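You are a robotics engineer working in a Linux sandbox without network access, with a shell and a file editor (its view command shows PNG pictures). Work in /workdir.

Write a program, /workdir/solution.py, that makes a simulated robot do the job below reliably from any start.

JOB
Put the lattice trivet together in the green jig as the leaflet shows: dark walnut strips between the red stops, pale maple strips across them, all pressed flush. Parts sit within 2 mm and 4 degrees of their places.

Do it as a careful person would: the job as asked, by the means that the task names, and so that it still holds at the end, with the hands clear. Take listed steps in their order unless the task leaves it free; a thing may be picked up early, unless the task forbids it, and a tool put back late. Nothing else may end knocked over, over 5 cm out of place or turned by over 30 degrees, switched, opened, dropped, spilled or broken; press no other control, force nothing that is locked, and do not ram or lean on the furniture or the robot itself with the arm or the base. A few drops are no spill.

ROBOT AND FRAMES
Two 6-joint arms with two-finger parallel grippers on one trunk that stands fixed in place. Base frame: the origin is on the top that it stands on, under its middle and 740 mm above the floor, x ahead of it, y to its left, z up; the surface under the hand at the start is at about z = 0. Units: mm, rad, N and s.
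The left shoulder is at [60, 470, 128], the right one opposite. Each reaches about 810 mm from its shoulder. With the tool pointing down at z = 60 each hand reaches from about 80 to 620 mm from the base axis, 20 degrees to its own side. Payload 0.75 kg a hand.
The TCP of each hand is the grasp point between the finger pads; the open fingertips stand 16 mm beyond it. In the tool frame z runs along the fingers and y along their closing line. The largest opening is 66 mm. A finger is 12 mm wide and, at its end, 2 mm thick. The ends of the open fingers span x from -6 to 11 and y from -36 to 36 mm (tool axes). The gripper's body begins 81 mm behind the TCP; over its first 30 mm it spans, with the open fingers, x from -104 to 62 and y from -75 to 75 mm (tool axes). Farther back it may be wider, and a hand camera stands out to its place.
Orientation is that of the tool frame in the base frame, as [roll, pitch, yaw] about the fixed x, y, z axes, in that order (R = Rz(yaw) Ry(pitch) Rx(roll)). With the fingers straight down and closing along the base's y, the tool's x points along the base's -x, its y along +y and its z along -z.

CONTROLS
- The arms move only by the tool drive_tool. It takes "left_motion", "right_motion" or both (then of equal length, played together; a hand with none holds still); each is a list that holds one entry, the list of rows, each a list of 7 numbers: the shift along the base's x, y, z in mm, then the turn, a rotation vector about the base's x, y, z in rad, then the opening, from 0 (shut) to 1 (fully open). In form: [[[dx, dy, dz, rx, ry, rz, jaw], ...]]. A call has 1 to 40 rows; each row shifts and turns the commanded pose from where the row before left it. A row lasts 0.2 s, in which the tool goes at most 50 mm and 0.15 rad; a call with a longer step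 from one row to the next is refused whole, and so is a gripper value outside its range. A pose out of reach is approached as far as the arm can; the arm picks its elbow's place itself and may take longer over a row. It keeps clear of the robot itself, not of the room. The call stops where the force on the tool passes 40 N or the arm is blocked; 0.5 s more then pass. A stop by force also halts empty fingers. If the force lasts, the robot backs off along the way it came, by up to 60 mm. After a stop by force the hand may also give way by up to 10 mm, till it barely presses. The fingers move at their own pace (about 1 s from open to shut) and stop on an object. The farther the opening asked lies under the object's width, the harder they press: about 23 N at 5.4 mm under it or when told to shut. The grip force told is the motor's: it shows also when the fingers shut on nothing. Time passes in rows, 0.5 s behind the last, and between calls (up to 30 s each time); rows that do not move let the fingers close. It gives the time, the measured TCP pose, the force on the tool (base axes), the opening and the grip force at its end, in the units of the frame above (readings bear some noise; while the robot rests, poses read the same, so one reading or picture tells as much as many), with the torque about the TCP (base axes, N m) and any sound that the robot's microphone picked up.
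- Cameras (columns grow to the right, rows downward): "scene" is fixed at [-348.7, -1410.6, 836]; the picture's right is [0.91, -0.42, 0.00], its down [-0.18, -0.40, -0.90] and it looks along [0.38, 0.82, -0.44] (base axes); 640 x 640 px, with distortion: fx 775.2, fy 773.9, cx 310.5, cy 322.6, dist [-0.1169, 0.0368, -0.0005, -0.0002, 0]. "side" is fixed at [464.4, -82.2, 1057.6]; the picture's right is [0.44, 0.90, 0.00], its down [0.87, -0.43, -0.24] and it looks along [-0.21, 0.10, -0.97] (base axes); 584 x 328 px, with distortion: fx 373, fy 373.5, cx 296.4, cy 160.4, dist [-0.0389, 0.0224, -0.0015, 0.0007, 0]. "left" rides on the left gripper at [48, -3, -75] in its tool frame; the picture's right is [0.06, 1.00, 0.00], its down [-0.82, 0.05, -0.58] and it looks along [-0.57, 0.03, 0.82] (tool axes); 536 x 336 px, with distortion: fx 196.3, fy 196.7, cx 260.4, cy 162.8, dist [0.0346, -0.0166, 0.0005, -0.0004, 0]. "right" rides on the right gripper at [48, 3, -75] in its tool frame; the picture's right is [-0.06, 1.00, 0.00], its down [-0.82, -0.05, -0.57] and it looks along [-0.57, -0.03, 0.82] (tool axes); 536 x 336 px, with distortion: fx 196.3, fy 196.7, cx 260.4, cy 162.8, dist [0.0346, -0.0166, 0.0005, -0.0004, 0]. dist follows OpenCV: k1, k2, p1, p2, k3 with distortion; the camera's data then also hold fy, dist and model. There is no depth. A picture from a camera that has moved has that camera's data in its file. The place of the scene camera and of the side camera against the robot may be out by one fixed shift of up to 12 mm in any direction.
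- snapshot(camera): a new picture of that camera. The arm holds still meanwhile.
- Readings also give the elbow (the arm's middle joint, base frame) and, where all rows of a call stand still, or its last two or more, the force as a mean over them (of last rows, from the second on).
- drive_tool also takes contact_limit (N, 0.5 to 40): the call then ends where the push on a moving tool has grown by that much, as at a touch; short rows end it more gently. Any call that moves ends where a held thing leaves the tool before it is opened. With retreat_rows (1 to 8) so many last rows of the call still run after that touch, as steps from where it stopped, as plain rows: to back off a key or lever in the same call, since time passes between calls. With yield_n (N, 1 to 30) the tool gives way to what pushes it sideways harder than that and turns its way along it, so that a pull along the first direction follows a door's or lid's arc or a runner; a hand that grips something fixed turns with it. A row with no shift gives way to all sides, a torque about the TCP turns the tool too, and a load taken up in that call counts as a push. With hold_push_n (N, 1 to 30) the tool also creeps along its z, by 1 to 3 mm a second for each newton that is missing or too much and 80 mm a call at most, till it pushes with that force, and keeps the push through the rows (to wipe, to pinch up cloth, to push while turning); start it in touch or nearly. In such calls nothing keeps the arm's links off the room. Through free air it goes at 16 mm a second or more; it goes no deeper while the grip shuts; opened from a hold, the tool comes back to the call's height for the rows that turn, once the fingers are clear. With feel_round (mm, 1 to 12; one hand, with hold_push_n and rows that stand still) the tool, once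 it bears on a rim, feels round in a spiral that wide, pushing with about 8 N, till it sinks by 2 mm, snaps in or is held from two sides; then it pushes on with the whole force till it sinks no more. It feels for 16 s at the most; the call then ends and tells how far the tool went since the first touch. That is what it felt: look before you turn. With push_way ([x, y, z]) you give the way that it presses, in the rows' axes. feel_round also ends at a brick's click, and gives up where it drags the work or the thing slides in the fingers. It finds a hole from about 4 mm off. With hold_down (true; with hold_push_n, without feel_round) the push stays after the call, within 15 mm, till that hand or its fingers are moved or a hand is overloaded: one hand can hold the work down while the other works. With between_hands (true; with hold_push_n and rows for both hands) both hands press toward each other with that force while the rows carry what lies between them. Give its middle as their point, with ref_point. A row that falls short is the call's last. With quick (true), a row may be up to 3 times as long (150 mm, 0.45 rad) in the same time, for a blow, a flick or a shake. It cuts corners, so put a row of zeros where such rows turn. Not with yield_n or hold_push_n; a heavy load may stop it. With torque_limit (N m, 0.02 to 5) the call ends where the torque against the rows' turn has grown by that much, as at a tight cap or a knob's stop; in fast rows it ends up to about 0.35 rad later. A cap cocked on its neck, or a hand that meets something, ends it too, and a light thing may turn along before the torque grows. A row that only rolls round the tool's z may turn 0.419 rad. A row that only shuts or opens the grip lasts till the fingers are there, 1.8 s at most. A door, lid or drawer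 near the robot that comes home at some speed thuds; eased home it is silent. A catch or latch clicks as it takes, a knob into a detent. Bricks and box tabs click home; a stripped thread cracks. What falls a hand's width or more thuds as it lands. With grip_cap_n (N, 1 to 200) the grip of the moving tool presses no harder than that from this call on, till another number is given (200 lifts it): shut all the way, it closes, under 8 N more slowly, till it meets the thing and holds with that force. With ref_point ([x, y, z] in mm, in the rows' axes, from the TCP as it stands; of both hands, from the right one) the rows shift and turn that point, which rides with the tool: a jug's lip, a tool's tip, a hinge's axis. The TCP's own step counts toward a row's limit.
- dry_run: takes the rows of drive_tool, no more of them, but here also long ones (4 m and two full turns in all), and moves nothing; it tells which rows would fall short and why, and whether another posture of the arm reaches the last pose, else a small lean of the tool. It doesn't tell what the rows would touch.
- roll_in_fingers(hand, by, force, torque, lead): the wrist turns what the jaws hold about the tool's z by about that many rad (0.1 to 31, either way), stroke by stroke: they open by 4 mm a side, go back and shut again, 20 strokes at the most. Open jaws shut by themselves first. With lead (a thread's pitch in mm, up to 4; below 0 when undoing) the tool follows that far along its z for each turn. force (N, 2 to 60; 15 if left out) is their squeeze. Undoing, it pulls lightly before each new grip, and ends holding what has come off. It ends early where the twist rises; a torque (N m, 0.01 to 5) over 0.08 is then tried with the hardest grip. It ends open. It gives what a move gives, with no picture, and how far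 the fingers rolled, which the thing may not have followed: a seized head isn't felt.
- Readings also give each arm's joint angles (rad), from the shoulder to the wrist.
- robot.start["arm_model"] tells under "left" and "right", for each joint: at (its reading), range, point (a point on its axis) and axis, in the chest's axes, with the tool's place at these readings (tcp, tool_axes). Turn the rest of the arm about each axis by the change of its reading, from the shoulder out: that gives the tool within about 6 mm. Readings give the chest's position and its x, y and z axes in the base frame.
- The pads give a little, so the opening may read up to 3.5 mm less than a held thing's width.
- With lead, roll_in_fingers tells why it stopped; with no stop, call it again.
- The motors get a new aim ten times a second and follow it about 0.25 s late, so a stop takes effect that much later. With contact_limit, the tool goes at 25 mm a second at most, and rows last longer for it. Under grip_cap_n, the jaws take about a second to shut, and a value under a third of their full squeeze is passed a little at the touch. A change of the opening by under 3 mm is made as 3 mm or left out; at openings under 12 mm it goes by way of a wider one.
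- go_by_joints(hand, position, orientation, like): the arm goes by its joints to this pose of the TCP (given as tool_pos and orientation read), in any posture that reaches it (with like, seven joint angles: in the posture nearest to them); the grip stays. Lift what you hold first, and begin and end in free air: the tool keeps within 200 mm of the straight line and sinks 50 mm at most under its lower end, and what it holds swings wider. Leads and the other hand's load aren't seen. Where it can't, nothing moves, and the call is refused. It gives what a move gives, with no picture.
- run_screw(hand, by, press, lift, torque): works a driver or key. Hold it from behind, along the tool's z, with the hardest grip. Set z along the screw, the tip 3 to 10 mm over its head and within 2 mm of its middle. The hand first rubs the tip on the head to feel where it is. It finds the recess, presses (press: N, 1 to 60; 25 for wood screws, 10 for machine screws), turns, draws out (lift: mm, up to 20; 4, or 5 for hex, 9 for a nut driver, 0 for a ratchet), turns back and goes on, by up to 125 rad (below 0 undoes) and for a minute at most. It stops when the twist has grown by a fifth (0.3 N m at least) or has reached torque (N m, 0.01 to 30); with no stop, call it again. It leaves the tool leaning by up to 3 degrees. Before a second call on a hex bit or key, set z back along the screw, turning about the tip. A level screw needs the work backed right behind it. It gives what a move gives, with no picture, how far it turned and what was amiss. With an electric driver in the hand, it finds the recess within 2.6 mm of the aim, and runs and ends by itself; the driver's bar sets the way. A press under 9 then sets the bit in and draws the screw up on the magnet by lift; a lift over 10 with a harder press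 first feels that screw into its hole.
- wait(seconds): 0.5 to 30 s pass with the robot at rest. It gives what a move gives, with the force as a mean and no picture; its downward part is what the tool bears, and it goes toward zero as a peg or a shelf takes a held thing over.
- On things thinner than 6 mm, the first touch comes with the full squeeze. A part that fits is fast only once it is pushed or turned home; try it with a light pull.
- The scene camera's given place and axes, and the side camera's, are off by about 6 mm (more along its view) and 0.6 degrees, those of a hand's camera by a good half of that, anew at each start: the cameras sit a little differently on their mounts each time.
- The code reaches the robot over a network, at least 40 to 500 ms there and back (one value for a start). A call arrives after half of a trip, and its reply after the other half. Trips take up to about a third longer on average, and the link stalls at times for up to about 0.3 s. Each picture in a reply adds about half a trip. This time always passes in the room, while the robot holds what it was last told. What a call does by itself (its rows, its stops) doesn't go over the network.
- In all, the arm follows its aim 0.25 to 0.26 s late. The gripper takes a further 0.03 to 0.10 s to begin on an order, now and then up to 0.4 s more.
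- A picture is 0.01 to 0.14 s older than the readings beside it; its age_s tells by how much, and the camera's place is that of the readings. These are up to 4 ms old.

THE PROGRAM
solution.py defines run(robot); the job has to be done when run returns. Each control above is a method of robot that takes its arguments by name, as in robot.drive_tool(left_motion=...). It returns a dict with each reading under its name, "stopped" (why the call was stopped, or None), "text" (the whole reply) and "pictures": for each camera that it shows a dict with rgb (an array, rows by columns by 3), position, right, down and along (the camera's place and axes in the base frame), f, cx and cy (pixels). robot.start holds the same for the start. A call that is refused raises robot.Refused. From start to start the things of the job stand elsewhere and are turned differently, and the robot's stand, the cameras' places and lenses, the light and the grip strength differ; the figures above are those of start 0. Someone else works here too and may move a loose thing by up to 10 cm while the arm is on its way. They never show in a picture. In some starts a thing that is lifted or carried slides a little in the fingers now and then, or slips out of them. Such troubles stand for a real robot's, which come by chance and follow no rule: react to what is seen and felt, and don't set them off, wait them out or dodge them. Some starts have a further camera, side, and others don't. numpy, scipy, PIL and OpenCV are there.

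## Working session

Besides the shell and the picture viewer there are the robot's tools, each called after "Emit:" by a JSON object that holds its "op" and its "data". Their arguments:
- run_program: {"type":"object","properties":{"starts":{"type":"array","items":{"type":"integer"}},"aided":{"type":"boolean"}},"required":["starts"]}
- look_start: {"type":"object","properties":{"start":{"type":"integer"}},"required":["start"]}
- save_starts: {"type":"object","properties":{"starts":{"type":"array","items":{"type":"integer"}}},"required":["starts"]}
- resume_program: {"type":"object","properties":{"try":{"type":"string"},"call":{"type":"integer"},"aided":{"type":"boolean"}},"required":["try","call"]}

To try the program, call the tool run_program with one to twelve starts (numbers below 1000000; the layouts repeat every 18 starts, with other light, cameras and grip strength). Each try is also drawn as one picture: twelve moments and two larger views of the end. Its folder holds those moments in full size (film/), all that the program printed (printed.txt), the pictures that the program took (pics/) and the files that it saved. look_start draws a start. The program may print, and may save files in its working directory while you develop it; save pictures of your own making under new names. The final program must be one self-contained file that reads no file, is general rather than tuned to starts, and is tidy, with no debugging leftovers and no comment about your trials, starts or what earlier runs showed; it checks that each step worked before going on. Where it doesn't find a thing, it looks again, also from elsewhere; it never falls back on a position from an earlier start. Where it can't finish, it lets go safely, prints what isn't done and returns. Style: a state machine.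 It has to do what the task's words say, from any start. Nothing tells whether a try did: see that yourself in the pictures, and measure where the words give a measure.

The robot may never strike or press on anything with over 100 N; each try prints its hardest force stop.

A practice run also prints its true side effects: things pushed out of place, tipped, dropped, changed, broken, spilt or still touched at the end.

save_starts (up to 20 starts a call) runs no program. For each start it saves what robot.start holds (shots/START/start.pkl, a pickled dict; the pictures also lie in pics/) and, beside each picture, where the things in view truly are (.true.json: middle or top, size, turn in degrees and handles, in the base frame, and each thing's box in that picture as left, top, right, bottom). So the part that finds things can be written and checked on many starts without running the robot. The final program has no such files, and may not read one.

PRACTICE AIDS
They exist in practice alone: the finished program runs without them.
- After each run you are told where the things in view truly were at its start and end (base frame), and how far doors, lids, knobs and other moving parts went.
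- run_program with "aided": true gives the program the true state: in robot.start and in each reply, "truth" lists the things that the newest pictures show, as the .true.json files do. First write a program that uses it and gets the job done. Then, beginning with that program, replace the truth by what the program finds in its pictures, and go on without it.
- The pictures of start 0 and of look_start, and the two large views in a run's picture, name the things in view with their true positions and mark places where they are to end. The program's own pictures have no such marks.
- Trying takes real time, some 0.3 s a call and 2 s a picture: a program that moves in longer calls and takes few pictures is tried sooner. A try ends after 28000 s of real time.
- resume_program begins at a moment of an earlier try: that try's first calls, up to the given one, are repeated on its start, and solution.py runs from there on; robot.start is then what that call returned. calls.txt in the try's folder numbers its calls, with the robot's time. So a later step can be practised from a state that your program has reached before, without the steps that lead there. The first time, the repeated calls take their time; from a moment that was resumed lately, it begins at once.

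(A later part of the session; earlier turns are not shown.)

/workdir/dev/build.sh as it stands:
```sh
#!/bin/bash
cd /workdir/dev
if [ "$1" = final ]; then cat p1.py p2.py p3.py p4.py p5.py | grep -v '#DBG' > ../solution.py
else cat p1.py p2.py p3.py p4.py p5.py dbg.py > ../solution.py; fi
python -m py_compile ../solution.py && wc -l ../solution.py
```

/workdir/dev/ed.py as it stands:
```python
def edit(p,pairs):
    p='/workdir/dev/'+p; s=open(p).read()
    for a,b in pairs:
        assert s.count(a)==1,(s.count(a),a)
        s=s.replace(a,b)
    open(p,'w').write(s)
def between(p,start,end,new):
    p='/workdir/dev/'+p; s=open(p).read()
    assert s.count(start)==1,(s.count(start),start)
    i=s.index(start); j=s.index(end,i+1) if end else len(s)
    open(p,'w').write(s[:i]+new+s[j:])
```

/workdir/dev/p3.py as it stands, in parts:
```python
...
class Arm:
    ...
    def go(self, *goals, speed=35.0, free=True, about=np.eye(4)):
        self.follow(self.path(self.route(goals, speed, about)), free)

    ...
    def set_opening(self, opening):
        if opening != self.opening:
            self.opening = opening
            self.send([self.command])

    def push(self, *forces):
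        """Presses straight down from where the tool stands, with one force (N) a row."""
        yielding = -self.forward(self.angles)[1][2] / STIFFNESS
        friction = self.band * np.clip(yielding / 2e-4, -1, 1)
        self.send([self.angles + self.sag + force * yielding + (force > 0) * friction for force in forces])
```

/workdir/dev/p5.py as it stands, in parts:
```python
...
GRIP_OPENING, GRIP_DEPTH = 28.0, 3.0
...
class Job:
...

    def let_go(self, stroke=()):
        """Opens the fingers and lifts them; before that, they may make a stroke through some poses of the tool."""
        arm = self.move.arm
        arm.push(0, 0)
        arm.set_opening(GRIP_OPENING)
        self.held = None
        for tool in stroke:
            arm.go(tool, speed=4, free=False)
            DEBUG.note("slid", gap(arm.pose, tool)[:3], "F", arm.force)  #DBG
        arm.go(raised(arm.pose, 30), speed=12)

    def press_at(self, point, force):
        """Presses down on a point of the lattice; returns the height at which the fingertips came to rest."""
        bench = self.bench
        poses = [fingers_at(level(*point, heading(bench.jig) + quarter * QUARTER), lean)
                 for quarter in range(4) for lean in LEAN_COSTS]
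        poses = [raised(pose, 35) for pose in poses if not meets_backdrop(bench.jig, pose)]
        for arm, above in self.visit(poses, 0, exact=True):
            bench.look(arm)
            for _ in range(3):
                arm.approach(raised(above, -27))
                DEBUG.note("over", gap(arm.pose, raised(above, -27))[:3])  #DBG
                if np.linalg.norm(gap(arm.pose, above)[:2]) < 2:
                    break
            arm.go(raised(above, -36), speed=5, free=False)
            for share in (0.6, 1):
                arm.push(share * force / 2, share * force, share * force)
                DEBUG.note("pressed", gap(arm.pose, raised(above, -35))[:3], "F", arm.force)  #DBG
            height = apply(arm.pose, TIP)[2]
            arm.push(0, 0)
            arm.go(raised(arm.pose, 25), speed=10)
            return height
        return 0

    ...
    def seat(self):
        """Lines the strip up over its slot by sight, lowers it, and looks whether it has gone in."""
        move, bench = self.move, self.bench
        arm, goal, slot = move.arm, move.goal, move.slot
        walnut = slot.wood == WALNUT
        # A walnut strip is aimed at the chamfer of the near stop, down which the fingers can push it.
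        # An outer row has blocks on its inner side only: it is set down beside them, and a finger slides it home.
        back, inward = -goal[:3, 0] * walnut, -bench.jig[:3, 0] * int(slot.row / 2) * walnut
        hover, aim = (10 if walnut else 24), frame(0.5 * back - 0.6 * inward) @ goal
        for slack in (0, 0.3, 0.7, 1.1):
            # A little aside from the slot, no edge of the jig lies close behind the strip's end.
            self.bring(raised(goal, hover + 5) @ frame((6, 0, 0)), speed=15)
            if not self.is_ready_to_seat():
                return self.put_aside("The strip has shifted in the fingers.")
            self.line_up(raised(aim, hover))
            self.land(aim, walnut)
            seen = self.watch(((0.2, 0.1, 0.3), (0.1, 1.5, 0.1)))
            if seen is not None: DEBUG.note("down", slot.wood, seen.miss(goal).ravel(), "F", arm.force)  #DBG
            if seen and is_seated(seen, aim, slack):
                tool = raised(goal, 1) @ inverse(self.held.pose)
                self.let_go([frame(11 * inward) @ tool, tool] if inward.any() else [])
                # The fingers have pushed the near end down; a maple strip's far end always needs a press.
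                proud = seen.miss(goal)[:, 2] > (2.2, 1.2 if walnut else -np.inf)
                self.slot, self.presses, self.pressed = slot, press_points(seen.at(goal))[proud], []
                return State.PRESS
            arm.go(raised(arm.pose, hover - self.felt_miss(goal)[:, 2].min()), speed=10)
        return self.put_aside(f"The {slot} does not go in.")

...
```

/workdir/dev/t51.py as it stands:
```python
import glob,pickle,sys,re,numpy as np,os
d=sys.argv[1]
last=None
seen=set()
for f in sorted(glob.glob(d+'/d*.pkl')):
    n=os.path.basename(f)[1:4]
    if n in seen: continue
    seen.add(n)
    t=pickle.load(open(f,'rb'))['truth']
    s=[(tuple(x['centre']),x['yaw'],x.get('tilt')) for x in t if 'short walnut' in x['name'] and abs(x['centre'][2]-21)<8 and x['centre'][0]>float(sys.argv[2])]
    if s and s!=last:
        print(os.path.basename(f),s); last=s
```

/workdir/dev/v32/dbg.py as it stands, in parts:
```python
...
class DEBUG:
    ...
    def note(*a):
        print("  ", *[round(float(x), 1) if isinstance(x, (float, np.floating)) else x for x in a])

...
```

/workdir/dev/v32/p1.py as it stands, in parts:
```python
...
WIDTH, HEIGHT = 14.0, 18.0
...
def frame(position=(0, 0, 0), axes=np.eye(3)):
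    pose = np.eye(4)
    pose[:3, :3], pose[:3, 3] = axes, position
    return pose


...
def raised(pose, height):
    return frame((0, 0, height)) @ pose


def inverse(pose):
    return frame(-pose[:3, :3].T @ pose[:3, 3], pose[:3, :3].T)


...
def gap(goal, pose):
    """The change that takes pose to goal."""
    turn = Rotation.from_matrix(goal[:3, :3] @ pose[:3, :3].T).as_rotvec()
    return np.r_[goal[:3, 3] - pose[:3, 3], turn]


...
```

```bash
cd /workdir; python dev/t51.py runs/035_start307 250 | head -30; n=$(grep -n "row -2 is not in its place" runs/035_start307/log.txt | head -1 | cut -d: -f1); sed -n "$((n-22)),$((n+95))p" runs/035_start307/log.txt | grep -v hover | cut -c1-190
```

```text
d050held.pkl [((286.0, -20.0, 21.0), -89.0, 1)]
d051slot3-2.pkl [((285.0, -20.0, 21.0), -89.0, 0)]
d085held.pkl [((287.0, -20.0, 21.0), -90.0, 0)]
d091held.pkl [((287.0, -20.0, 21.0), -90.0, 0), ((455.0, -20.0, 23.0), -90.0, 1)]
d093slot3+0.pkl [((287.0, -20.0, 21.0), -90.0, 0), ((455.0, -19.0, 21.0), -90.0, 0)]
d098held.pkl [((287.0, -20.0, 21.0), -90.0, 0), ((455.0, -20.0, 21.0), -90.0, 0)]
   level 0 [ 1.   0.1  2.9  1.  -0.2  3.8] F [-1.6  1.1  3.2]
   pushed [ 0.7 -0.7  0.3  0.7 -0.8  1. ] F [ 1.4 -2.5  8.8]
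   slid [ 0.2 -1.5  0.4  0.2 -1.5  1.2] F [-7.1 -4.4  5.9]
      look 50 left [(74, 0.94), (26, 0.96)] err [ 0.6  0.1  0.7  0.1  0.5 -0.2]
       held walnut 124.0 [288.7 -22.3  20.9] -89.6 sup 0.91 83 roll 0 like 0.0 [0, 1] truth 124.0 [286.0, -20.0, 21.0] -89.0 tilt 1 [12.0, 30.0]
   inhand [ 0.1  0.1  0.3 -0.1  0.5 -0.3]
   down 3 [-0.2 -1.1  0.1 -0.2 -0.5 -0.2] F [-7.1 -4.4  5.9]
== PRESS t=400.3 pic=50
== CHECK t=400.3 pic=50
      look 51 left [(346, 0.98), (106, 0.81), (65, 0.95), (47, 0.9), (110, 0.4)] err [ 0.8 -0.1  0.1  0.1  0.2  0. ]
       slot3-2 walnut 124.0 [288.5 -22.8  19.8] 91.0 sup 0.93 110 roll 0 like 0.99 [0, 0] truth 124.0 [285.0, -20.0, 21.0] -89.0 tilt 0 [12.0, 30.0]
   check short walnut strip in row -2 [-0.3  0.1 -0.8 -0.3  2.1 -1.7]
      look 52 right [(490, 0.98), (91, 0.95), (66, 0.97), (87, 0.99), (63, 0.85)] err [ 0.5  0.3  0.  -0.2  0.2  0. ]
       slot3-2 walnut 124.0 [289.7 -22.5  17.4] 90.2 sup 0.91 63 roll 0 like 0.86 [0, 0] truth 124.0 [285.0, -20.0, 21.0] -89.0 tilt 0 [12.0, 30.0]
   check short walnut strip in row -2 [ 0.  -0.3 -3.1  0.  -0.1 -4. ]
      look 53 right [(390, 0.98), (101, 0.81), (65, 0.94), (50, 0.98), (112, 0.59)] err [ 1.2 -1.   0.1 -0.2  0.2 -0.2]
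       slot3-2 walnut 124.0 [288.5 -22.5  20.2] 90.9 sup 0.92 117 roll 0 like 0.96 [0, 1] truth 124.0 [285.0, -20.0, 21.0] -89.0 tilt 0 [12.0, 30.0]
   check short walnut strip in row -2 [-0.   0.1 -1.2 -0.   1.9 -0.5]
      look 54 right [(265, 0.99), (22, 0.33), (63, 0.79)] err [ 2.  -1.2 -0.2 -0.3  0.2 -0. ]
       slot3-2 walnut 124.0 [288.1 -22.4  19.7] 90.7 sup 1.0 64 roll 0 like 0.95 [0, 0] truth 124.0 [285.0, -20.0, 21.0] -89.0 tilt 0 [12.0, 30.0]
   check short walnut strip in row -2 [ 0.1  0.8 -2.6  0.   2.1  0. ]
The short walnut strip in row -2 is not in its place.
== PLAN t=426.5 pic=54
== PRESS t=426.5 pic=54
      look 55 right [(251, 0.98), (179, 0.88), (67, 0.7)] err [ 2.2 -1.1  0.  -0.2  0.2 -0.1]
   over [-1.   1.1  1.4]
   pressed [-0.5 -0.2 -0.1] F [-0.7 -1.4  9.2]
   pressed [-0.5 -0.3 -0.1] F [-1.4 -3.5  8.7]
      look 56 right [(261, 0.99), (108, 0.87), (59, 0.64)] err [ 2.  -1.2 -0.2 -0.3  0.  -0.2]
   over [1.1 1.1 1. ]
   pressed [0.6 0.6 1. ] F [ 0.1 -0.4  6.8]
   pressed [0.6 0.7 0.8] F [ 1.4  3.4 10.2]
== CHECK t=454.6 pic=56
      look 57 right [(259, 0.98), (63, 0.75)] err [ 1.9 -1.2  0.3 -0.3  0.3 -0.1]
       slot3-2 walnut 124.0 [288.2 -22.4  19.5] 90.7 sup 1.0 64 roll 0 like 0.88 [0, 0] truth 124.0 [285.0, -20.0, 21.0] -89.0 tilt 0 [12.0, 30.0]
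   check short walnut strip in row -2 [ 0.1  0.7 -3.4  0.   2.   0.3]
      look 58 right [(388, 0.98), (110, 0.83), (67, 0.96), (53, 0.98), (112, 0.7)] err [ 1.4 -1.   0.2 -0.2  0.2 -0.2]
       slot3-2 walnut 124.0 [288.8 -22.6  20.1] 91.0 sup 0.91 117 roll 0 like 0.91 [0, 1] truth 124.0 [285.0, -20.0, 21.0] -89.0 tilt 0 [12.0, 30.0]
   check short walnut strip in row -2 [-0.1 -0.1 -1.4 -0.1  1.6 -0.3]
      look 59 right [(510, 0.98), (94, 0.9), (67, 1.0), (90, 0.98), (63, 0.76)] err [ 0.4  0.1  0.  -0.2  0.2  0. ]
       slot3-2 walnut 124.0 [289.8 -22.5  17.3] 90.5 sup 0.89 61 roll 1 like 0.9 [0, 0] truth 124.0 [285.0, -20.0, 21.0] -89.0 tilt 0 [12.0, 30.0]
   check short walnut strip in row -2 [-0.  -0.6 -3.2 -0.   0.1 -4.2]
      look 60 left [(332, 0.97), (93, 0.91), (62, 0.88), (46, 0.89), (110, 0.43)] err [ 0.6 -0.4  0.3  0.1  0.2  0. ]
       slot3-2 walnut 124.0 [288.6 -22.5  20.3] 91.1 sup 0.92 116 roll 0 like 0.97 [1, 0] truth 124.0 [285.0, -20.0, 21.0] -89.0 tilt 0 [12.0, 30.0]
   check short walnut strip in row -2 [-0.  -0.1 -0.9 -0.   2.  -0.4]
The short walnut strip in row -2 is not in its place.
== PLAN t=480.4 pic=60
   move right 1.0 short walnut strip in row -2 [288.6 -22.5  20.3] 91.1 [289.5 -22.5  21. ] 90.1 [-18.    0.   13.5] roll 0 way [[-85.0, -0.0], [-84.0, -0.0]]
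== GRIP t=486.8 pic=60
      look 61 right [(448, 0.89), (107, 0.89), (64, 0.95), (61, 0.96)] err [ 0.7 -1.6  0.2 -0.1  0.1 -0.1]
       grip walnut 124.0 [289.3 -22.7  21. ] 90.8 sup 1.0 131 roll -180 like 0.0 [0, 1] truth 124.0 [285.0, -20.0, 21.0] -89.0 tilt 0 [12.0, 30.0]
The strip no longer lies as it did.
== SURVEY t=492.6 pic=61
      look 62 right [(638, 0.94), (107, 0.93), (71, 0.9), (55, 0.97)] err [-0.9 -1.6 -0.3 -0.1 -0.2 -0. ]
       slot3-2 walnut 124.0 [288.9 -23.   18.4] 90.8 sup 0.98 109 roll 0 like 0.97 [0, 0] truth 124.0 [285.0, -20.0, 21.0] -89.0 tilt 0 [12.0, 30.0]
       spot walnut 124.0 [288.9 -23.   18.4] 90.8 sup 0.98 109 roll 0 like 0.97 [0, 0] truth 124.0 [285.0, -20.0, 21.0] -89.0 tilt 0 [12.0, 30.0]
== PLAN t=496.3 pic=62
   move left 10.9 None [288.9 -23.   18.4] -89.2 [213.5 -22.7   9. ] -89.9 [-49.    0.   13.5] roll 0 way [[-85.0, -0.0], [-160.0, -0.0]]
== GRIP t=503.4 pic=62
      look 63 left [(537, 0.94), (112, 0.94), (72, 0.94), (41, 0.92)] err [-0.4  0.1 -0.9 -0.1 -0.2 -0.1]
       grip walnut 124.0 [288.5 -21.6  29.3] -89.6 sup 0.87 114 roll -3 like 0.95 [1, 0] truth 124.0 [285.0, -20.0, 21.0] -89.0 tilt 0 [12.0, 30.0]
   grip [288.5 -21.6  29.3] [  2.1 -20.1 -57.4   9.9   0.4   0.1]
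      look 64 left [(303, 0.84), (56, 0.99), (45, 0.96), (50, 1.0)] err [ 0.  -0.3  0.3 -0.1  0.1 -0. ]
       grip walnut 124.0 [288.8 -26.   34.1] -90.2 sup 0.88 113 roll -3 like 0.76 [0, 0] truth 124.0 [285.0, -20.0, 21.0] -89.0 tilt 0 [12.0, 30.0]
   grip [288.8 -26.   34.1] [ -0.3  -0.9 -15.7   4.5  -0.2  -0.7]
      look 65 left [(323, 0.83), (50, 0.93), (46, 0.94), (52, 0.95)] err [ 0.2 -0.4  0.8 -0.1  0.1  0. ]
       grip walnut 124.0 [289.  -27.5  34.9] -89.8 sup 0.8 115 roll -3 like 0.69 [0, 0] truth 124.0 [285.0, -20.0, 21.0] -89.0 tilt 0 [12.0, 30.0]
   grip [289.  -27.5  34.9] [  0.1   6.3 -20.7   0.3   0.1   0.6]
   width 0.0 [-1.4 -0.5 -0.7 -0.2 -0.1  0.1]
The fingers did not close on the strip as they should.
== SURVEY t=528.2 pic=65
      look 66 left [(546, 0.92), (112, 0.88), (71, 0.98), (45, 0.94)] err [-0.2  0.1 -0.2 -0.1 -0.1 -0. ]
       slot3-2 walnut 124.0 [287.9 -22.4  19.3] 90.9 sup 0.93 114 roll -1 like 0.94 [0, 0] truth 124.0 [285.0, -20.0, 21.0] -89.0 tilt 0 [12.0, 30.0]
       spot walnut 124.0 [287.9 -22.4  19.3] 90.9 sup 0.93 114 roll -1 like 0.94 [0, 0] truth 124.0 [285.0, -20.0, 21.0] -89.0 tilt 0 [12.0, 30.0]
== PLAN t=530.1 pic=66
   move left 11.0 short walnut strip in row -2 [287.9 -22.4  19.3] -89.1 [289.5 -22.5  21. ] -89.9 [-20.9   0.   13.8] roll 0 way [[-86.0, 0.0], [-84.0, -0.0]]
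== GRIP t=530.1 pic=66
      look 67 left [(420, 0.92), (103, 0.93), (68, 0.94), (52, 0.93)] err [ 0.1  0.4 -0.5 -0.   0.  -0.1]
       grip walnut 124.0 [289.1 -23.9  24.7] -89.3 sup 0.92 108 roll -4 like 0.9 [1, 0] truth 124.0 [285.0, -20.0, 21.0] -89.0 tilt 0 [12.0, 30.0]
   grip [289.1 -23.9  24.7] [  0.4 -38.6 -68.8  10.2   0.1  -0.3]
      look 68 left [(232, 0.8), (35, 0.92), (40, 1.0), (35, 0.94)] err [ 0.3 -0.1  0.6 -0.   0.2 -0.1]
       grip walnut 124.0 [289.1 -29.6  30.9] -89.5 sup 0.78 119 roll -1 like 0.9 [0, 0] truth 124.0 [285.0, -20.0, 21.0] -89.0 tilt 0 [12.0, 30.0]
   grip [289.1 -29.6  30.9] [ -0.2  -6.4 -18.   -2.9  -0.4  -0.3]
      look 69 left [(244, 0.84), (39, 0.96), (42, 0.95), (40, 0.9)] err [ 0.2  0.3  0.6 -0.   0.2 -0.1]
       grip walnut 124.0 [289.5 -45.2   7.7] -89.8 sup 0.93 58 roll -88 like 0.55 [0, 0] truth 124.0 [285.0, -20.0, 21.0] -89.0 tilt 0 [12.0, 30.0]
The strip no longer lies as it did.
== SURVEY t=541.6 pic=69
      look 70 left [(611, 0.93), (105, 0.84), (71, 0.96), (41, 0.93)] err [-0.1  0.  -0.4 -0.1 -0.1 -0. ]
       slot3-2 walnut 124.0 [289.6 -22.3  19.1] 89.8 sup 0.9 72 roll 0 like 0.97 [0, 0] truth 124.0 [285.0, -20.0, 21.0] -89.0 tilt 0 [12.0, 30.0]
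       spot walnut 124.0 [289.6 -22.3  19.1] 89.8 sup 0.9 72 roll 0 like 0.97 [0, 0] truth 124.0 [285.0, -20.0, 21.0] -89.0 tilt 0 [12.0, 30.0]
== PLAN t=546.2 pic=70
   move right 12.9 None [289.6 -22.3  19.1] 89.8 [213.5 -22.7   9. ] 90.1 [-45.6   0.   12.5] roll 0 way [[-84.0, 0.0], [-160.0, -0.0]]
== GRIP t=553.9 pic=70
      look 71 right [(584, 0.94), (110, 0.91), (65, 1.0), (43, 1.0)] err [ 0.2 -1.1 -0.1 -0.2 -0.2 -0.1]
       grip walnut 124.0 [288.2 -23.6  22. ] 91.1 sup 0.94 113 roll -1 like 0.94 [0, 0] truth 124.0 [285.0, -20.0, 21.0] -89.0 tilt 0 [12.0, 30.0]
   grip [288.2 -23.6  22. ] [ -0.7   0.6 -79.4  -0.1  -0.2   1.8]
      look 72 right [(300, 0.84), (43, 1.0), (47, 0.96), (44, 0.98)] err [ 1.3 -1.1  0.3 -0.2 -0.  -0.2]
       grip walnut 124.0 [287.8  -6.9  19.7] 91.3 sup 0.86 121 roll 3 like 0.39 [1, 0] truth 124.0 [285.0, -20.0, 21.0] -89.0 tilt 0 [12.0, 30.0]
   grip [287.8  -6.9  19.7] [ -1.6  11.8 -26.3   0.   -0.2   0.2]
      look 73 right [(258, 0.81), (44, 0.9), (46, 0.98), (42, 0.98)] err [ 1.  -1.5  0.3 -0.2 -0.  -0.2]
       grip walnut 124.0 [288.4 -23.6  22.1] 91.0 sup 0.9 113 roll 0 like 0.98 [0, 1] truth 124.0 [285.0, -20.0, 21.0] -89.0 tilt 0 [12.0, 30.0]
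   grip [288.4 -23.6  22.1] [  0.2 -21.3 -20.    0.1  -0.2  -0.2]
      look 74 right [(265, 0.82), (42, 1.0), (46, 0.96), (35, 0.91)] err [ 1.2 -1.   0.5 -0.2 -0.1 -0.2]
       grip walnut 124.0 [288.4 -22.8  20.8] 91.0 sup 0.9 118 roll -1 like 0.98 [0, 1] truth 124.0 [285.0, -20.0, 21.0] -89.0 tilt 0 [12.0, 30.0]
   grip [288.4 -22.8  20.8] [ -0.5  -3.3 -15.3   0.8  -0.4   0. ]
   width 13.4 [ 0.  -0.7 -1.9 -0.  -0.1 -0.1]
== CARRY t=574.1 pic=74
== SET_ASIDE t=578.4 pic=74
== PLAN t=588.4 pic=74
== CHECK t=588.4 pic=74
      look 75 right [(484, 0.98), (190, 0.81), (103, 0.85), (67, 0.95)] err [ 1.  -0.8  0.3 -0.2  0.2 -0.1]
       slot3+1 walnut 208.0 [416.  -21.8  20.5] 90.0 sup 1.0 66 roll 0 like 0.85 [1, 1] truth 208.0 [413.0, -20.0, 21.0] -90.0 tilt 0 [12.0, 30.0]
   check long walnut strip in row +1 [ 0.4 -0.2 -0.8  0.4 -0.6 -0.2]
       slot3-1 walnut 208.0 [331.5 -23.2  20.4] 90.2 sup 0.94 190 roll -1 like 0.78 [0, 1] truth 208.0 [329.0, -20.0, 21.0] -90.0 tilt 0 [12.0, 30.0]
   check long walnut strip in row -1 [-0.8  0.  -2.2 -0.8  0.1  1. ]
       slot3+0 walnut 208.0 [374.2 -22.4  20.9] 90.1 sup 0.92 103 roll 0 like 0.69 [0, 1] truth 208.0 [371.0, -20.0, 21.0] -90.0 tilt 0 [12.0, 30.0]
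   check long walnut strip in row +0 [-0.1 -0.6 -0.7 -0.2 -0.7  0.4]
```

Emit:
{"op": "run_program", "data": {"starts": [306,307,46,51,108,311], "aided": true}}

```text
start 306: the program ran to its end; ended at 783 s after 560 calls; force stops 0; side effects: none; picture: runs/036_start306/film.png
truly, at the start (base frame, mm): long walnut strip middle [330.0, 139.0, 9.0], turned 0.0 degrees; long walnut strip middle [330.0, 232.0, 9.0], turned 5.0 degrees; long walnut strip middle [351.0, 292.0, 9.0], turned -1.0 degrees; short walnut strip middle [324.0, 174.0, 9.0], turned -3.0 degrees; short walnut strip middle [354.0, 354.0, 9.0], turned -9.0 degrees; long maple strip middle [328.0, -174.0, 9.0], turned 1.0 degrees; long maple strip middle [368.0, -265.0, 9.0], turned 5.0 degrees; long maple strip middle [314.0, -329.0, 9.0], turned 2.0 degrees; short maple strip middle [250.0, -223.0, 9.0], turned -180.0 degrees; short maple strip middle [253.0, -429.0, 9.0], turned 129.0 degrees; leaflet middle [616.0, 21.0, 133.0], turned -86.0 degrees; buffing cloth middle [390.0, 515.0, 21.0], its own corners [[401.0, 512.0, 1.0], [413.0, 589.0, 1.0], [316.0, 529.0, 1.0], [355.0, 395.0, 10.0]], 19% lying open
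truly, at the end (base frame, mm): long walnut strip middle [413.0, -19.0, 21.0], turned -90.0 degrees; long walnut strip middle [329.0, -20.0, 21.0], turned -90.0 degrees; long walnut strip middle [371.0, -20.0, 21.0], turned -90.0 degrees; short walnut strip middle [287.0, -20.0, 21.0], turned -90.0 degrees; short walnut strip middle [455.0, -20.0, 21.0], turned -90.0 degrees; long maple strip middle [371.0, -62.0, 21.0], turned 0.0 degrees; long maple strip middle [371.0, -20.0, 21.0], turned 0.0 degrees; long maple strip middle [371.0, 22.0, 21.0], turned 0.0 degrees; short maple strip middle [371.0, -104.0, 21.0], turned -180.0 degrees; short maple strip middle [371.0, 64.0, 21.0], turned 0.0 degrees; buffing cloth middle [390.0, 515.0, 21.0], its own corners [[401.0, 512.0, 1.0], [413.0, 589.0, 1.0], [316.0, 529.0, 1.0], [355.0, 395.0, 10.0]], 19% lying open; tread board middle [246.0, -736.0, 9.0], turned 0.0 degrees
The long maple strip in row -1 does not go in.
The short walnut strip in row +2 is not in its place.
All ten strips lie flush in their places.

start 307: the program ran to its end; ended at 805 s after 447 calls; force stops 0; side effects: none; picture: runs/036_start307/film.png
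truly, at the start (base frame, mm): long walnut strip middle [412.0, 144.0, 9.0], turned 1.0 degrees; long walnut strip middle [402.0, 230.0, 9.0], turned 2.0 degrees; long walnut strip middle [338.0, 289.0, 9.0], turned -2.0 degrees; short walnut strip middle [324.0, 179.0, 9.0], turned -2.0 degrees; short walnut strip middle [428.0, 343.0, 9.0], turned 11.0 degrees; long maple strip middle [231.0, -164.0, 9.0], turned -10.0 degrees; long maple strip middle [371.0, -288.0, 9.0], turned 0.0 degrees; long maple strip middle [359.0, -321.0, 9.0], turned 0.0 degrees; short maple strip middle [427.0, -186.0, 9.0], turned -11.0 degrees; short maple strip middle [269.0, -394.0, 9.0], turned 4.0 degrees; leaflet middle [631.0, -2.0, 133.0], turned -89.0 degrees; buffing cloth middle [390.0, 515.0, 21.0], its own corners [[401.0, 512.0, 1.0], [413.0, 589.0, 1.0], [316.0, 529.0, 1.0], [355.0, 395.0, 10.0]], 19% lying open
truly, at the end (base frame, mm): long walnut strip middle [413.0, -20.0, 21.0], turned -90.0 degrees; long walnut strip middle [371.0, -20.0, 21.0], turned -90.0 degrees; long walnut strip middle [329.0, -19.0, 21.0], turned -90.0 degrees; short walnut strip middle [286.0, -20.0, 21.0], turned -90.0 degrees; short walnut strip middle [455.0, -20.0, 21.0], turned -90.0 degrees; long maple strip middle [371.0, -20.0, 21.0], turned 0.0 degrees; long maple strip middle [371.0, -62.0, 21.0], turned 0.0 degrees; long maple strip middle [371.0, 22.0, 21.0], turned 0.0 degrees; short maple strip middle [371.0, -104.0, 21.0], turned 0.0 degrees; short maple strip middle [371.0, 64.0, 21.0], turned 180.0 degrees; buffing cloth middle [390.0, 515.0, 21.0], its own corners [[401.0, 512.0, 1.0], [413.0, 589.0, 1.0], [316.0, 529.0, 1.0], [355.0, 395.0, 10.0]], 19% lying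 open; tread board middle [246.0, -736.0, 9.0], turned 0.0 degrees
CARRY: stopped in row 7 (left hand): the held thing left the tool; the commanded pose is now the measured one
All ten strips lie flush in their places.

start 46: the program ran to its end; ended at 958 s after 503 calls; force stops 0; side effects: none; picture: runs/036_start46/film.png
truly, at the start (base frame, mm): long walnut strip middle [284.0, 46.0, 9.0], turned -4.0 degrees; long walnut strip middle [269.0, 130.0, 9.0], turned 1.0 degrees; long walnut strip middle [331.0, 174.0, 9.0], turned -1.0 degrees; short walnut strip middle [207.0, 89.0, 9.0], turned 6.0 degrees; short walnut strip middle [276.0, 258.0, 9.0], turned 13.0 degrees; long maple strip middle [274.0, -284.0, 9.0], turned -8.0 degrees; long maple strip middle [223.0, -378.0, 9.0], turned 2.0 degrees; long maple strip middle [317.0, -419.0, 9.0], turned -1.0 degrees; short maple strip middle [286.0, -339.0, 9.0], turned -3.0 degrees; short maple strip middle [301.0, -488.0, 9.0], turned -33.0 degrees; leaflet middle [517.0, -183.0, 133.0], turned -90.0 degrees; buffing cloth middle [290.0, 415.0, 21.0], its own corners [[301.0, 412.0, 1.0], [313.0, 489.0, 1.0], [217.0, 429.0, 1.0], [255.0, 295.0, 10.0]], 19% lying open
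truly, at the end (base frame, mm): long walnut strip middle [313.0, -120.0, 21.0], turned -90.0 degrees; long walnut strip middle [271.0, -120.0, 21.0], turned -90.0 degrees; long walnut strip middle [229.0, -120.0, 21.0], turned -90.0 degrees; short walnut strip middle [187.0, -120.0, 21.0], turned -90.0 degrees; short walnut strip middle [355.0, -120.0, 21.0], turned -90.0 degrees; long maple strip middle [271.0, -162.0, 21.0], turned 0.0 degrees; long maple strip middle [271.0, -78.0, 21.0], turned 180.0 degrees; long maple strip middle [271.0, -120.0, 21.0], turned 0.0 degrees; short maple strip middle [270.0, -204.0, 21.0], turned 0.0 degrees; short maple strip middle [270.0, -36.0, 21.0], turned 0.0 degrees; buffing cloth middle [290.0, 415.0, 21.0], its own corners [[301.0, 412.0, 1.0], [313.0, 489.0, 1.0], [217.0, 429.0, 1.0], [255.0, 295.0, 10.0]], 19% lying open; leaflet middle [517.0, -183.0, 133.0], turned -90.0 degrees; cork rubbing block middle [416.0, 760.0, 25.0], turned -70.0 degrees
The strip no longer lies as it did.
All ten strips lie flush in their places.

start 51: the program ran to its end; ended at 695 s after 480 calls; force stops 0; side effects: none; picture: runs/036_start51/film.png
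truly, at the start (base frame, mm): long walnut strip middle [189.0, 81.0, 9.0], turned 5.0 degrees; long walnut strip middle [234.0, 191.0, 9.0], turned 0.0 degrees; long walnut strip middle [219.0, 229.0, 9.0], turned 2.0 degrees; short walnut strip middle [278.0, 126.0, 9.0], turned 2.0 degrees; short walnut strip middle [300.0, 295.0, 9.0], turned 32.0 degrees; long maple strip middle [206.0, -222.0, 9.0], turned -2.0 degrees; long maple strip middle [175.0, -317.0, 9.0], turned -2.0 degrees; long maple strip middle [260.0, -355.0, 9.0], turned 0.0 degrees; short maple strip middle [326.0, -268.0, 9.0], turned 7.0 degrees; short maple strip middle [246.0, -446.0, 9.0], turned -114.0 degrees; leaflet middle [530.0, -94.0, 133.0], turned -90.0 degrees; buffing cloth middle [290.0, 465.0, 21.0], its own corners [[301.0, 462.0, 1.0], [313.0, 539.0, 1.0], [216.0, 479.0, 1.0], [255.0, 345.0, 10.0]], 19% lying open
truly, at the end (base frame, mm): long walnut strip middle [313.0, -70.0, 21.0], turned -90.0 degrees; long walnut strip middle [229.0, -70.0, 21.0], turned -90.0 degrees; long walnut strip middle [271.0, -70.0, 21.0], turned -90.0 degrees; short walnut strip middle [187.0, -70.0, 21.0], turned -90.0 degrees; short walnut strip middle [355.0, -70.0, 21.0], turned -90.0 degrees; long maple strip middle [271.0, -112.0, 21.0], turned 0.0 degrees; long maple strip middle [271.0, -28.0, 21.0], turned -180.0 degrees; long maple strip middle [271.0, -70.0, 21.0], turned 0.0 degrees; short maple strip middle [271.0, -154.0, 21.0], turned 0.0 degrees; short maple strip middle [271.0, 14.0, 21.0], turned 180.0 degrees; buffing cloth middle [290.0, 465.0, 21.0], its own corners [[301.0, 462.0, 1.0], [313.0, 539.0, 1.0], [216.0, 479.0, 1.0], [255.0, 345.0, 10.0]], 19% lying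 open; tread board middle [146.0, -786.0, 9.0], turned 0.0 degrees; cork rubbing block middle [416.0, 810.0, 25.0], turned -70.0 degrees; leaflet middle [530.0, -94.0, 133.0], turned -90.0 degrees
CARRY: stopped in row 8 (left hand): the held thing left the tool; the commanded pose is now the measured one
All ten strips lie flush in their places.

start 108: the program ran to its end; ended at 937 s after 588 calls; force stops 0; side effects: none; picture: runs/036_start108/film.png
truly, at the start (base frame, mm): long walnut strip middle [330.0, 139.0, 9.0], turned 0.0 degrees; long walnut strip middle [330.0, 232.0, 9.0], turned 5.0 degrees; long walnut strip middle [351.0, 292.0, 9.0], turned -1.0 degrees; short walnut strip middle [324.0, 174.0, 9.0], turned -3.0 degrees; short walnut strip middle [354.0, 354.0, 9.0], turned -9.0 degrees; long maple strip middle [328.0, -174.0, 9.0], turned 1.0 degrees; long maple strip middle [368.0, -265.0, 9.0], turned 5.0 degrees; long maple strip middle [314.0, -329.0, 9.0], turned 2.0 degrees; short maple strip middle [250.0, -223.0, 9.0], turned -180.0 degrees; short maple strip middle [253.0, -429.0, 9.0], turned 129.0 degrees; leaflet middle [616.0, 21.0, 133.0], turned -86.0 degrees; buffing cloth middle [390.0, 515.0, 21.0], its own corners [[401.0, 512.0, 1.0], [413.0, 589.0, 1.0], [316.0, 529.0, 1.0], [355.0, 395.0, 10.0]], 19% lying open
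truly, at the end (base frame, mm): long walnut strip middle [413.0, -20.0, 21.0], turned -90.0 degrees; long walnut strip middle [329.0, -20.0, 21.0], turned -90.0 degrees; long walnut strip middle [371.0, -20.0, 21.0], turned -90.0 degrees; short walnut strip middle [287.0, -20.0, 21.0], turned -90.0 degrees; short walnut strip middle [455.0, -20.0, 21.0], turned -90.0 degrees; long maple strip middle [371.0, -62.0, 21.0], turned 0.0 degrees; long maple strip middle [371.0, -20.0, 21.0], turned 0.0 degrees; long maple strip middle [371.0, 22.0, 21.0], turned 180.0 degrees; short maple strip middle [371.0, -104.0, 21.0], turned 180.0 degrees; short maple strip middle [371.0, 64.0, 21.0], turned 0.0 degrees; buffing cloth middle [390.0, 515.0, 21.0], its own corners [[401.0, 512.0, 1.0], [413.0, 589.0, 1.0], [316.0, 529.0, 1.0], [355.0, 395.0, 10.0]], 19% lying open; tread board middle [246.0, -736.0, 9.0], turned 0.0 degrees
The strip no longer lies as it did.
The strip has shifted in the fingers.
All ten strips lie flush in their places.

start 311: the program ran to its end; ended at 848 s after 583 calls; force stops 0; side effects: none; picture: runs/036_start311/film.png
truly, at the start (base frame, mm): long walnut strip middle [384.0, 206.0, 9.0], turned 177.0 degrees; long walnut strip middle [360.0, 293.0, 9.0], turned 1.0 degrees; long walnut strip middle [428.0, 348.0, 9.0], turned 0.0 degrees; short walnut strip middle [334.0, 257.0, 9.0], turned -4.0 degrees; short walnut strip middle [433.0, 434.0, 9.0], turned 10.0 degrees; long maple strip middle [367.0, -134.0, 9.0], turned 0.0 degrees; long maple strip middle [381.0, -220.0, 9.0], turned -4.0 degrees; long maple strip middle [348.0, -301.0, 9.0], turned -4.0 degrees; short maple strip middle [457.0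, -181.0, 9.0], turned 0.0 degrees; short maple strip middle [363.0, -406.0, 9.0], turned -24.0 degrees; leaflet middle [627.0, 73.0, 133.0], turned -91.0 degrees; buffing cloth middle [390.0, 565.0, 21.0], its own corners [[401.0, 562.0, 1.0], [413.0, 639.0, 1.0], [317.0, 579.0, 1.0], [355.0, 445.0, 10.0]], 19% lying open
truly, at the end (base frame, mm): long walnut strip middle [329.0, 30.0, 21.0], turned 90.0 degrees; long walnut strip middle [371.0, 30.0, 21.0], turned -90.0 degrees; long walnut strip middle [413.0, 30.0, 21.0], turned -90.0 degrees; short walnut strip middle [287.0, 30.0, 21.0], turned -90.0 degrees; short walnut strip middle [455.0, 30.0, 21.0], turned -90.0 degrees; long maple strip middle [371.0, -12.0, 21.0], turned 0.0 degrees; long maple strip middle [371.0, 72.0, 21.0], turned -180.0 degrees; long maple strip middle [371.0, 30.0, 21.0], turned 0.0 degrees; short maple strip middle [371.0, -54.0, 21.0], turned 0.0 degrees; short maple strip middle [370.0, 115.0, 21.0], turned -180.0 degrees; buffing cloth middle [390.0, 565.0, 21.0], its own corners [[401.0, 562.0, 1.0], [413.0, 639.0, 1.0], [317.0, 579.0, 1.0], [355.0, 445.0, 10.0]], 19% lying open; tread board middle [246.0, -686.0, 9.0], turned -1.0 degrees; leg board middle [301.0, -855.0, 60.0], turned -92.0 degrees
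CARRY: stopped in row 6 (right hand): the held thing left the tool; the commanded pose is now the measured one
The strip has shifted in the fingers.
The strip has shifted in the fingers.
The strip has shifted in the fingers.
All ten strips lie flush in their places.
```

```bash
cd /workdir; for s in 306 307 46 51 108 311; do echo "## $s"; grep -B3 -A16 "^   slid" runs/036_start$s/log.txt | grep -E "slid|held|down|pressed|slot3[-+]2" | awk '/slid|held|down|pressed/{print;k=0;next} k++<1' | sed -E 's/sup.*truth/truth/' | cut -c1-130; done
```

```text
## 306
       held walnut 124.0 [281.3 -19.8  20.3] -89.9 truth 124.0 [287.0, -19.0, 21.0] -90.0 tilt 0 [12.0, 30.0]
   down 3 [-0.4 -0.  -0.5 -0.4 -0.2 -0.9] F [-0.5  2.1  7. ]
   slid [-3.4 -1.9 -0.2] F [-4.7  8.1  0.6]
   slid [ 1.2  0.4 -1.6] F [ 4.6 -9.1 -1.4]
       slot3-2 walnut 124.0 [281.8 -20.1  19.6] 90.1 truth 124.0 [287.0, -20.0, 21.0] -90.0 tilt 0 [12.0, 30.0]
       held walnut 124.0 [450.7 -19.5  20.7] -89.6 truth 124.0 [457.0, -19.0, 22.0] -90.0 tilt 1 [12.0, 31.0]
   down 3 [ 0.   1.1 -0.9  0.   1.5  0.3] F [-2.8  2.2  5. ]
   slid [7.9 3.3 0.7] F [11.  -9.3  0.4]
   slid [-1.1  1.2  0.2] F [-10.6  10.4   2. ]
       slot3-2 walnut 124.0 [282.  -20.3  20. ] 90.3 truth 124.0 [287.0, -20.0, 21.0] -90.0 tilt 0 [12.0, 30.0]
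       held walnut 124.0 [448.8 -19.3  20.1] -89.7 truth 124.0 [455.0, -19.0, 21.0] -90.0 tilt 0 [12.0, 30.0]
   down 3 [-0.2 -0.6 -0.9 -0.2 -0.5 -0.8] F [-2.4  0.9  7.9]
   slid [1.5 0.7 2.8] F [10.6 -9.6 -0.8]
   slid [-0.4 -1.3  1.8] F [-9.1  7.8 -0.4]
       slot3-2 walnut 124.0 [281.5 -20.2  20.5] 90.3 truth 124.0 [287.0, -20.0, 21.0] -90.0 tilt 0 [12.0, 30.0]
## 307
       held walnut 124.0 [289.8 -22.1  20.4] -89.7 truth 124.0 [287.0, -19.0, 21.0] -90.0 tilt 0 [12.0, 30.0]
   down 3 [-0.4  0.2 -0.4 -0.4  0.5 -0.8] F [ 2.4 -4.6  8.9]
   slid [-3.3 -0.9 -0. ] F [-6.1  7.5  0.9]
   slid [ 3.2 -1.3 -1.5] F [ 6.3 -8.6  0.6]
       slot3-2 walnut 124.0 [289.8 -22.6  19.8] 90.1 truth 124.0 [287.0, -20.0, 21.0] -90.0 tilt 0 [12.0, 30.0]
       held walnut 124.0 [457.3 -21.6  20.6] -89.9 truth 124.0 [456.0, -19.0, 21.0] -90.0 tilt 0 [12.0, 30.0]
   down 3 [-0.5 -0.1 -0.4 -0.5 -0.2 -0.5] F [0.2 0.3 6.5]
   slid [ 5.   2.3 -0.8] F [10.5 -9.4  0.7]
   slid [1.  0.2 1.8] F [-7.8  7.8  0. ]
       slot3-2 walnut 124.0 [290.  -22.5  20.2] 90.2 truth 124.0 [287.0, -20.0, 21.0] -90.0 tilt 0 [12.0, 30.0]
## 46
       held walnut 124.0 [ 183.7 -122.1   20.3] -90.4 truth 124.0 [186.0, -120.0, 21.0] -91.0 tilt 0 [12.0, 30.0]
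   down 3 [-0.3  0.1 -0.7 -0.3 -1.5 -0.7] F [-1.4  0.6  7.1]
   slid [-3.5 -0.2 -0.8] F [-4.1  9.4  1.1]
   slid [ 5.   0.5 -1.5] F [ 3.  -6.1 -0.9]
       slot3-2 walnut 124.0 [ 185.  -122.5   19.1] 90.4 truth 124.0 [187.0, -120.0, 21.0] -90.0 tilt 0 [12.0, 30.0]
       held walnut 124.0 [ 353.5 -121.1   21.4] 90.4 truth 124.0 [357.0, -120.0, 21.0] -90.0 tilt 0 [12.0, 30.0]
   down 3 [ 0.3 -1.2 -0.9  0.3 -1.   1.7] F [-1.6 -0.3  8.4]
   slid [2.4 0.2 1.5] F [ 8.3  5.  -2.3]
   slid [0.6 0.4 1.3] F [-5.8 -3.4 -0.2]
   pressed [0.6 0.  1.7] F [-0.9 -0.3  6.6]
   pressed [ 0.5 -0.1  1.5] F [-0.8  0.3  8.5]
       slot3-2 walnut 124.0 [ 185.  -122.3   20.4] 90.3 truth 124.0 [187.0, -120.0, 21.0] -90.0 tilt 0 [12.0, 30.0]
## 51
       held walnut 124.0 [188.  -71.   21.7] -88.8 truth 124.0 [187.0, -69.0, 22.0] -90.0 tilt 0 [13.0, 32.0]
   down 3 [-0.4  0.4  0.6 -0.4  0.6  0.9] F [ 0.2 -4.8  4.4]
   slid [-3.8 -2.3  4.8] F [-3.4  9.   1.1]
   slid [ 0.6 -0.7 -0.2] F [ 3.3 -9.9  0. ]
       slot3-2 walnut 124.0 [187.7 -71.4  19.9] 91.1 truth 124.0 [187.0, -70.0, 21.0] -90.0 tilt 0 [12.0, 30.0]
       held walnut 124.0 [356.9 -68.3  22. ] -88.9 truth 124.0 [357.0, -69.0, 23.0] -90.0 tilt 0 [13.0, 32.0]
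   down 3 [0.1 1.4 1.3 0.1 1.4 0.7] F [-2.5  0.7  2. ]
   slid [ 4.5  1.  -0.9] F [ 7.4 -7.9 -0.3]
   slid [ 1.3 -2.   8.2] F [-3.6  5.6 -0.1]
       slot3-2 walnut 124.0 [187.8 -71.3  20.4] 91.1 truth 124.0 [187.0, -70.0, 21.0] -90.0 tilt 0 [12.0, 30.0]
## 108
       held walnut 124.0 [278.8 -19.5  20.6] -90.4 truth 124.0 [284.0, -20.0, 21.0] -90.0 tilt 1 [12.0, 30.0]
   down 3 [-0.2 -2.3 -0.2 -0.2 -2.8 -0.5] F [ 0.2 -1.6 10.4]
   slid [-2.  -0.3  0.3] F [-5.7  8.6  0.5]
   slid [1.4 0.7 1.2] F [ 5.4 -8.8 -1.8]
       slot3-2 walnut 124.0 [281.7 -19.7  20.2] 89.7 truth 124.0 [287.0, -20.0, 21.0] -90.0 tilt 0 [12.0, 30.0]
       held walnut 124.0 [448.7 -20.2  20.4] -90.4 truth 124.0 [455.0, -19.0, 21.0] -90.0 tilt 0 [12.0, 30.0]
   down 3 [-0.1 -0.4 -0.8 -0.1 -0.8 -0.4] F [-3.1  2.4  6. ]
   slid [ 4.2  1.7 -1.7] F [ 3.9 -2.3 -0.7]
   slid [-0.2 -0.6  3. ] F [-9.3  8.8 -0.4]
       slot3-2 walnut 124.0 [282.1 -19.7  20.7] 89.7 truth 124.0 [287.0, -20.0, 21.0] -90.0 tilt 0 [12.0, 30.0]
## 311
       held walnut 124.0 [294.9  30.2  21.5] -90.2 truth 124.0 [286.0, 30.0, 21.0] -90.0 tilt 0 [12.0, 30.0]
   down 3 [-0.5 -0.8  1.4 -0.5 -0.7 -0.5] F [-2.7  3.4 10.8]
   slid [-2.5 -3.8  0.7] F [-5.2  3.7  1.7]
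   slid [ 2.7 -0.4 -2.2] F [ 5.6 -8.8 -0.4]
       slot3-2 walnut 124.0 [296.1  29.8  20.6] 89.7 truth 124.0 [287.0, 30.0, 21.0] -90.0 tilt 0 [12.0, 30.0]
       held walnut 124.0 [463.2  28.8  21.2] -90.3 truth 124.0 [455.0, 30.0, 22.0] -90.0 tilt 1 [13.0, 31.0]
   down 3 [ 0.1 -0.5 -0.1  0.1 -0.4  0.4] F [ 5.6 -5.1  8.7]
   slid [ 3.9  1.8 -1.3] F [10.6 -7.2 -1.3]
   slid [-0.7 -1.4  1.3] F [-7.9  6.  -0.4]
       slot3-2 walnut 124.0 [296.6  29.5  20.7] 89.7 truth 124.0 [287.0, 30.0, 21.0] -90.0 tilt 0 [12.0, 30.0]
```

```bash
cd /workdir; python dev/t51.py runs/036_start306 430 | head -14; grep -E "down 4|does not|not in its|check short" runs/036_start306/log.txt | head -12
```

```text
d043held.pkl [((456.0, -19.0, 25.0), -90.0, 0)]
d045held.pkl [((457.0, -19.0, 22.0), -90.0, 1)]
d046slot3+0.pkl [((457.0, -20.0, 21.0), -89.0, 0)]
d051held.pkl [((457.0, -20.0, 21.0), -89.0, 1)]
d052held.pkl [((458.0, -20.0, 21.0), -90.0, 0)]
d053held.pkl [((458.0, -20.0, 21.0), -90.0, 1)]
d054held.pkl [((458.0, -20.0, 21.0), -90.0, 0)]
d055held.pkl [((458.0, -20.0, 21.0), -90.0, 1)]
d056held.pkl [((458.0, -19.0, 21.0), -90.0, 0)]
d057held.pkl [((459.0, -19.0, 21.0), -90.0, 0)]
d067held.pkl [((455.0, -19.0, 21.0), -90.0, 2)]
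d069held.pkl [((455.0, -19.0, 21.0), -90.0, 0)]
d070slot3+0.pkl [((455.0, -20.0, 21.0), -90.0, 0)]
   check short walnut strip in row -2 [ 0.1 -0.3 -0.9  0.1 -0.6 -1.9]
   check short walnut strip in row -2 [-0.1 -0.6 -0.5 -0.1 -0.5 -1.5]
   check short walnut strip in row +2 [ 0.3 -0.6  1.3  0.3 -1.1 -0.2]
   down 4 [-0.3  0.2 -1.8 -0.5 -0.   8. ] F [ 2.7  3.8 17.4]
   down 4 [-0.2  0.4 -1.6 -0.4 -0.3  7.6] F [ 0.4  1.9 19.3]
   down 4 [-0.2  0.6 -1.3 -0.3  0.2  5.9] F [ 1.4  2.6 19.3]
   down 4 [-0.1  0.6 -2.1 -0.3  0.6  7.3] F [ 2.   2.8 19. ]
The long maple strip in row -1 does not go in.
   check short walnut strip in row -2 [-0.1 -0.1 -0.3 -0.1 -0.5 -0.1]
   check short walnut strip in row +2 [-0.1 -1.7  1.7 -0.1 -1.2  1.4]
   check short walnut strip in row +2 [ 0.  -3.5 -0.3  0.  -3.  -0.5]
   check short walnut strip in row +2 [ 1.  -4.1 -7.1  0.8 -3.3 -0.6]
```

```bash
cd /workdir; python - <<'E'
exec(open('/workdir/dev/ed.py').read())
between('p5.py','    def let_go(self, stroke=()):','    def press_at(self','''    def slide_home(self, tool, way):
        """Moves the open fingers sideways from a pose and back, so that one pushes the strip against its blocks."""
        arm, play = self.move.arm, (GRIP_OPENING - WIDTH) / 2
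        for beyond in (5, 9, 13):
            arm.go(frame((play + beyond) * way) @ tool, speed=4, free=False)
            DEBUG.note("slid", beyond, gap(arm.pose, tool)[:3], "F", arm.force)  #DBG
            if gap(arm.pose, tool)[:3] @ way > play:
                break
        arm.go(tool, speed=4, free=False)

    def let_go(self, inward=np.zeros(3)):
        """Opens the fingers and lifts them.  Given a way, they first slide the strip that way into its place."""
        arm, held = self.move.arm, self.held
        arm.push(0, 0)
        arm.set_opening(GRIP_OPENING)
        self.held = None
        if inward.any():
            self.slide_home(self.move.goal @ inverse(held.pose), inward)
        arm.go(raised(arm.pose, 30), speed=12)

''')
edit('p5.py',[
('''                tool = raised(goal, 1) @ inverse(self.held.pose)
                self.let_go([frame(11 * inward) @ tool, tool] if inward.any() else [])
''','''                self.let_go(inward)
'''),
])
E
dev/build.sh; grep -n -A26 "def slide_home" dev/p5.py
```

```text
1977 ../solution.py
398:    def slide_home(self, tool, way):
399-        """Moves the open fingers sideways from a pose and back, so that one pushes the strip against its blocks."""
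400-        arm, play = self.move.arm, (GRIP_OPENING - WIDTH) / 2
401-        for beyond in (5, 9, 13):
402-            arm.go(frame((play + beyond) * way) @ tool, speed=4, free=False)
403-            DEBUG.note("slid", beyond, gap(arm.pose, tool)[:3], "F", arm.force)  #DBG
404-            if gap(arm.pose, tool)[:3] @ way > play:
405-                break
406-        arm.go(tool, speed=4, free=False)
407-
408-    def let_go(self, inward=np.zeros(3)):
409-        """Opens the fingers and lifts them.  Given a way, they first slide the strip that way into its place."""
410-        arm, held = self.move.arm, self.held
411-        arm.push(0, 0)
412-        arm.set_opening(GRIP_OPENING)
413-        self.held = None
414-        if inward.any():
415-            self.slide_home(self.move.goal @ inverse(held.pose), inward)
416-        arm.go(raised(arm.pose, 30), speed=12)
417-
418-    def press_at(self, point, force):
419-        """Presses down on a point of the lattice; returns the height at which the fingertips came to rest."""
420-        bench = self.bench
421-        poses = [fingers_at(level(*point, heading(bench.jig) + quarter * QUARTER), lean)
422-                 for quarter in range(4) for lean in LEAN_COSTS]
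423-        poses = [raised(pose, 35) for pose in poses if not meets_backdrop(bench.jig, pose)]
424-        for arm, above in self.visit(poses, 0, exact=True):
```

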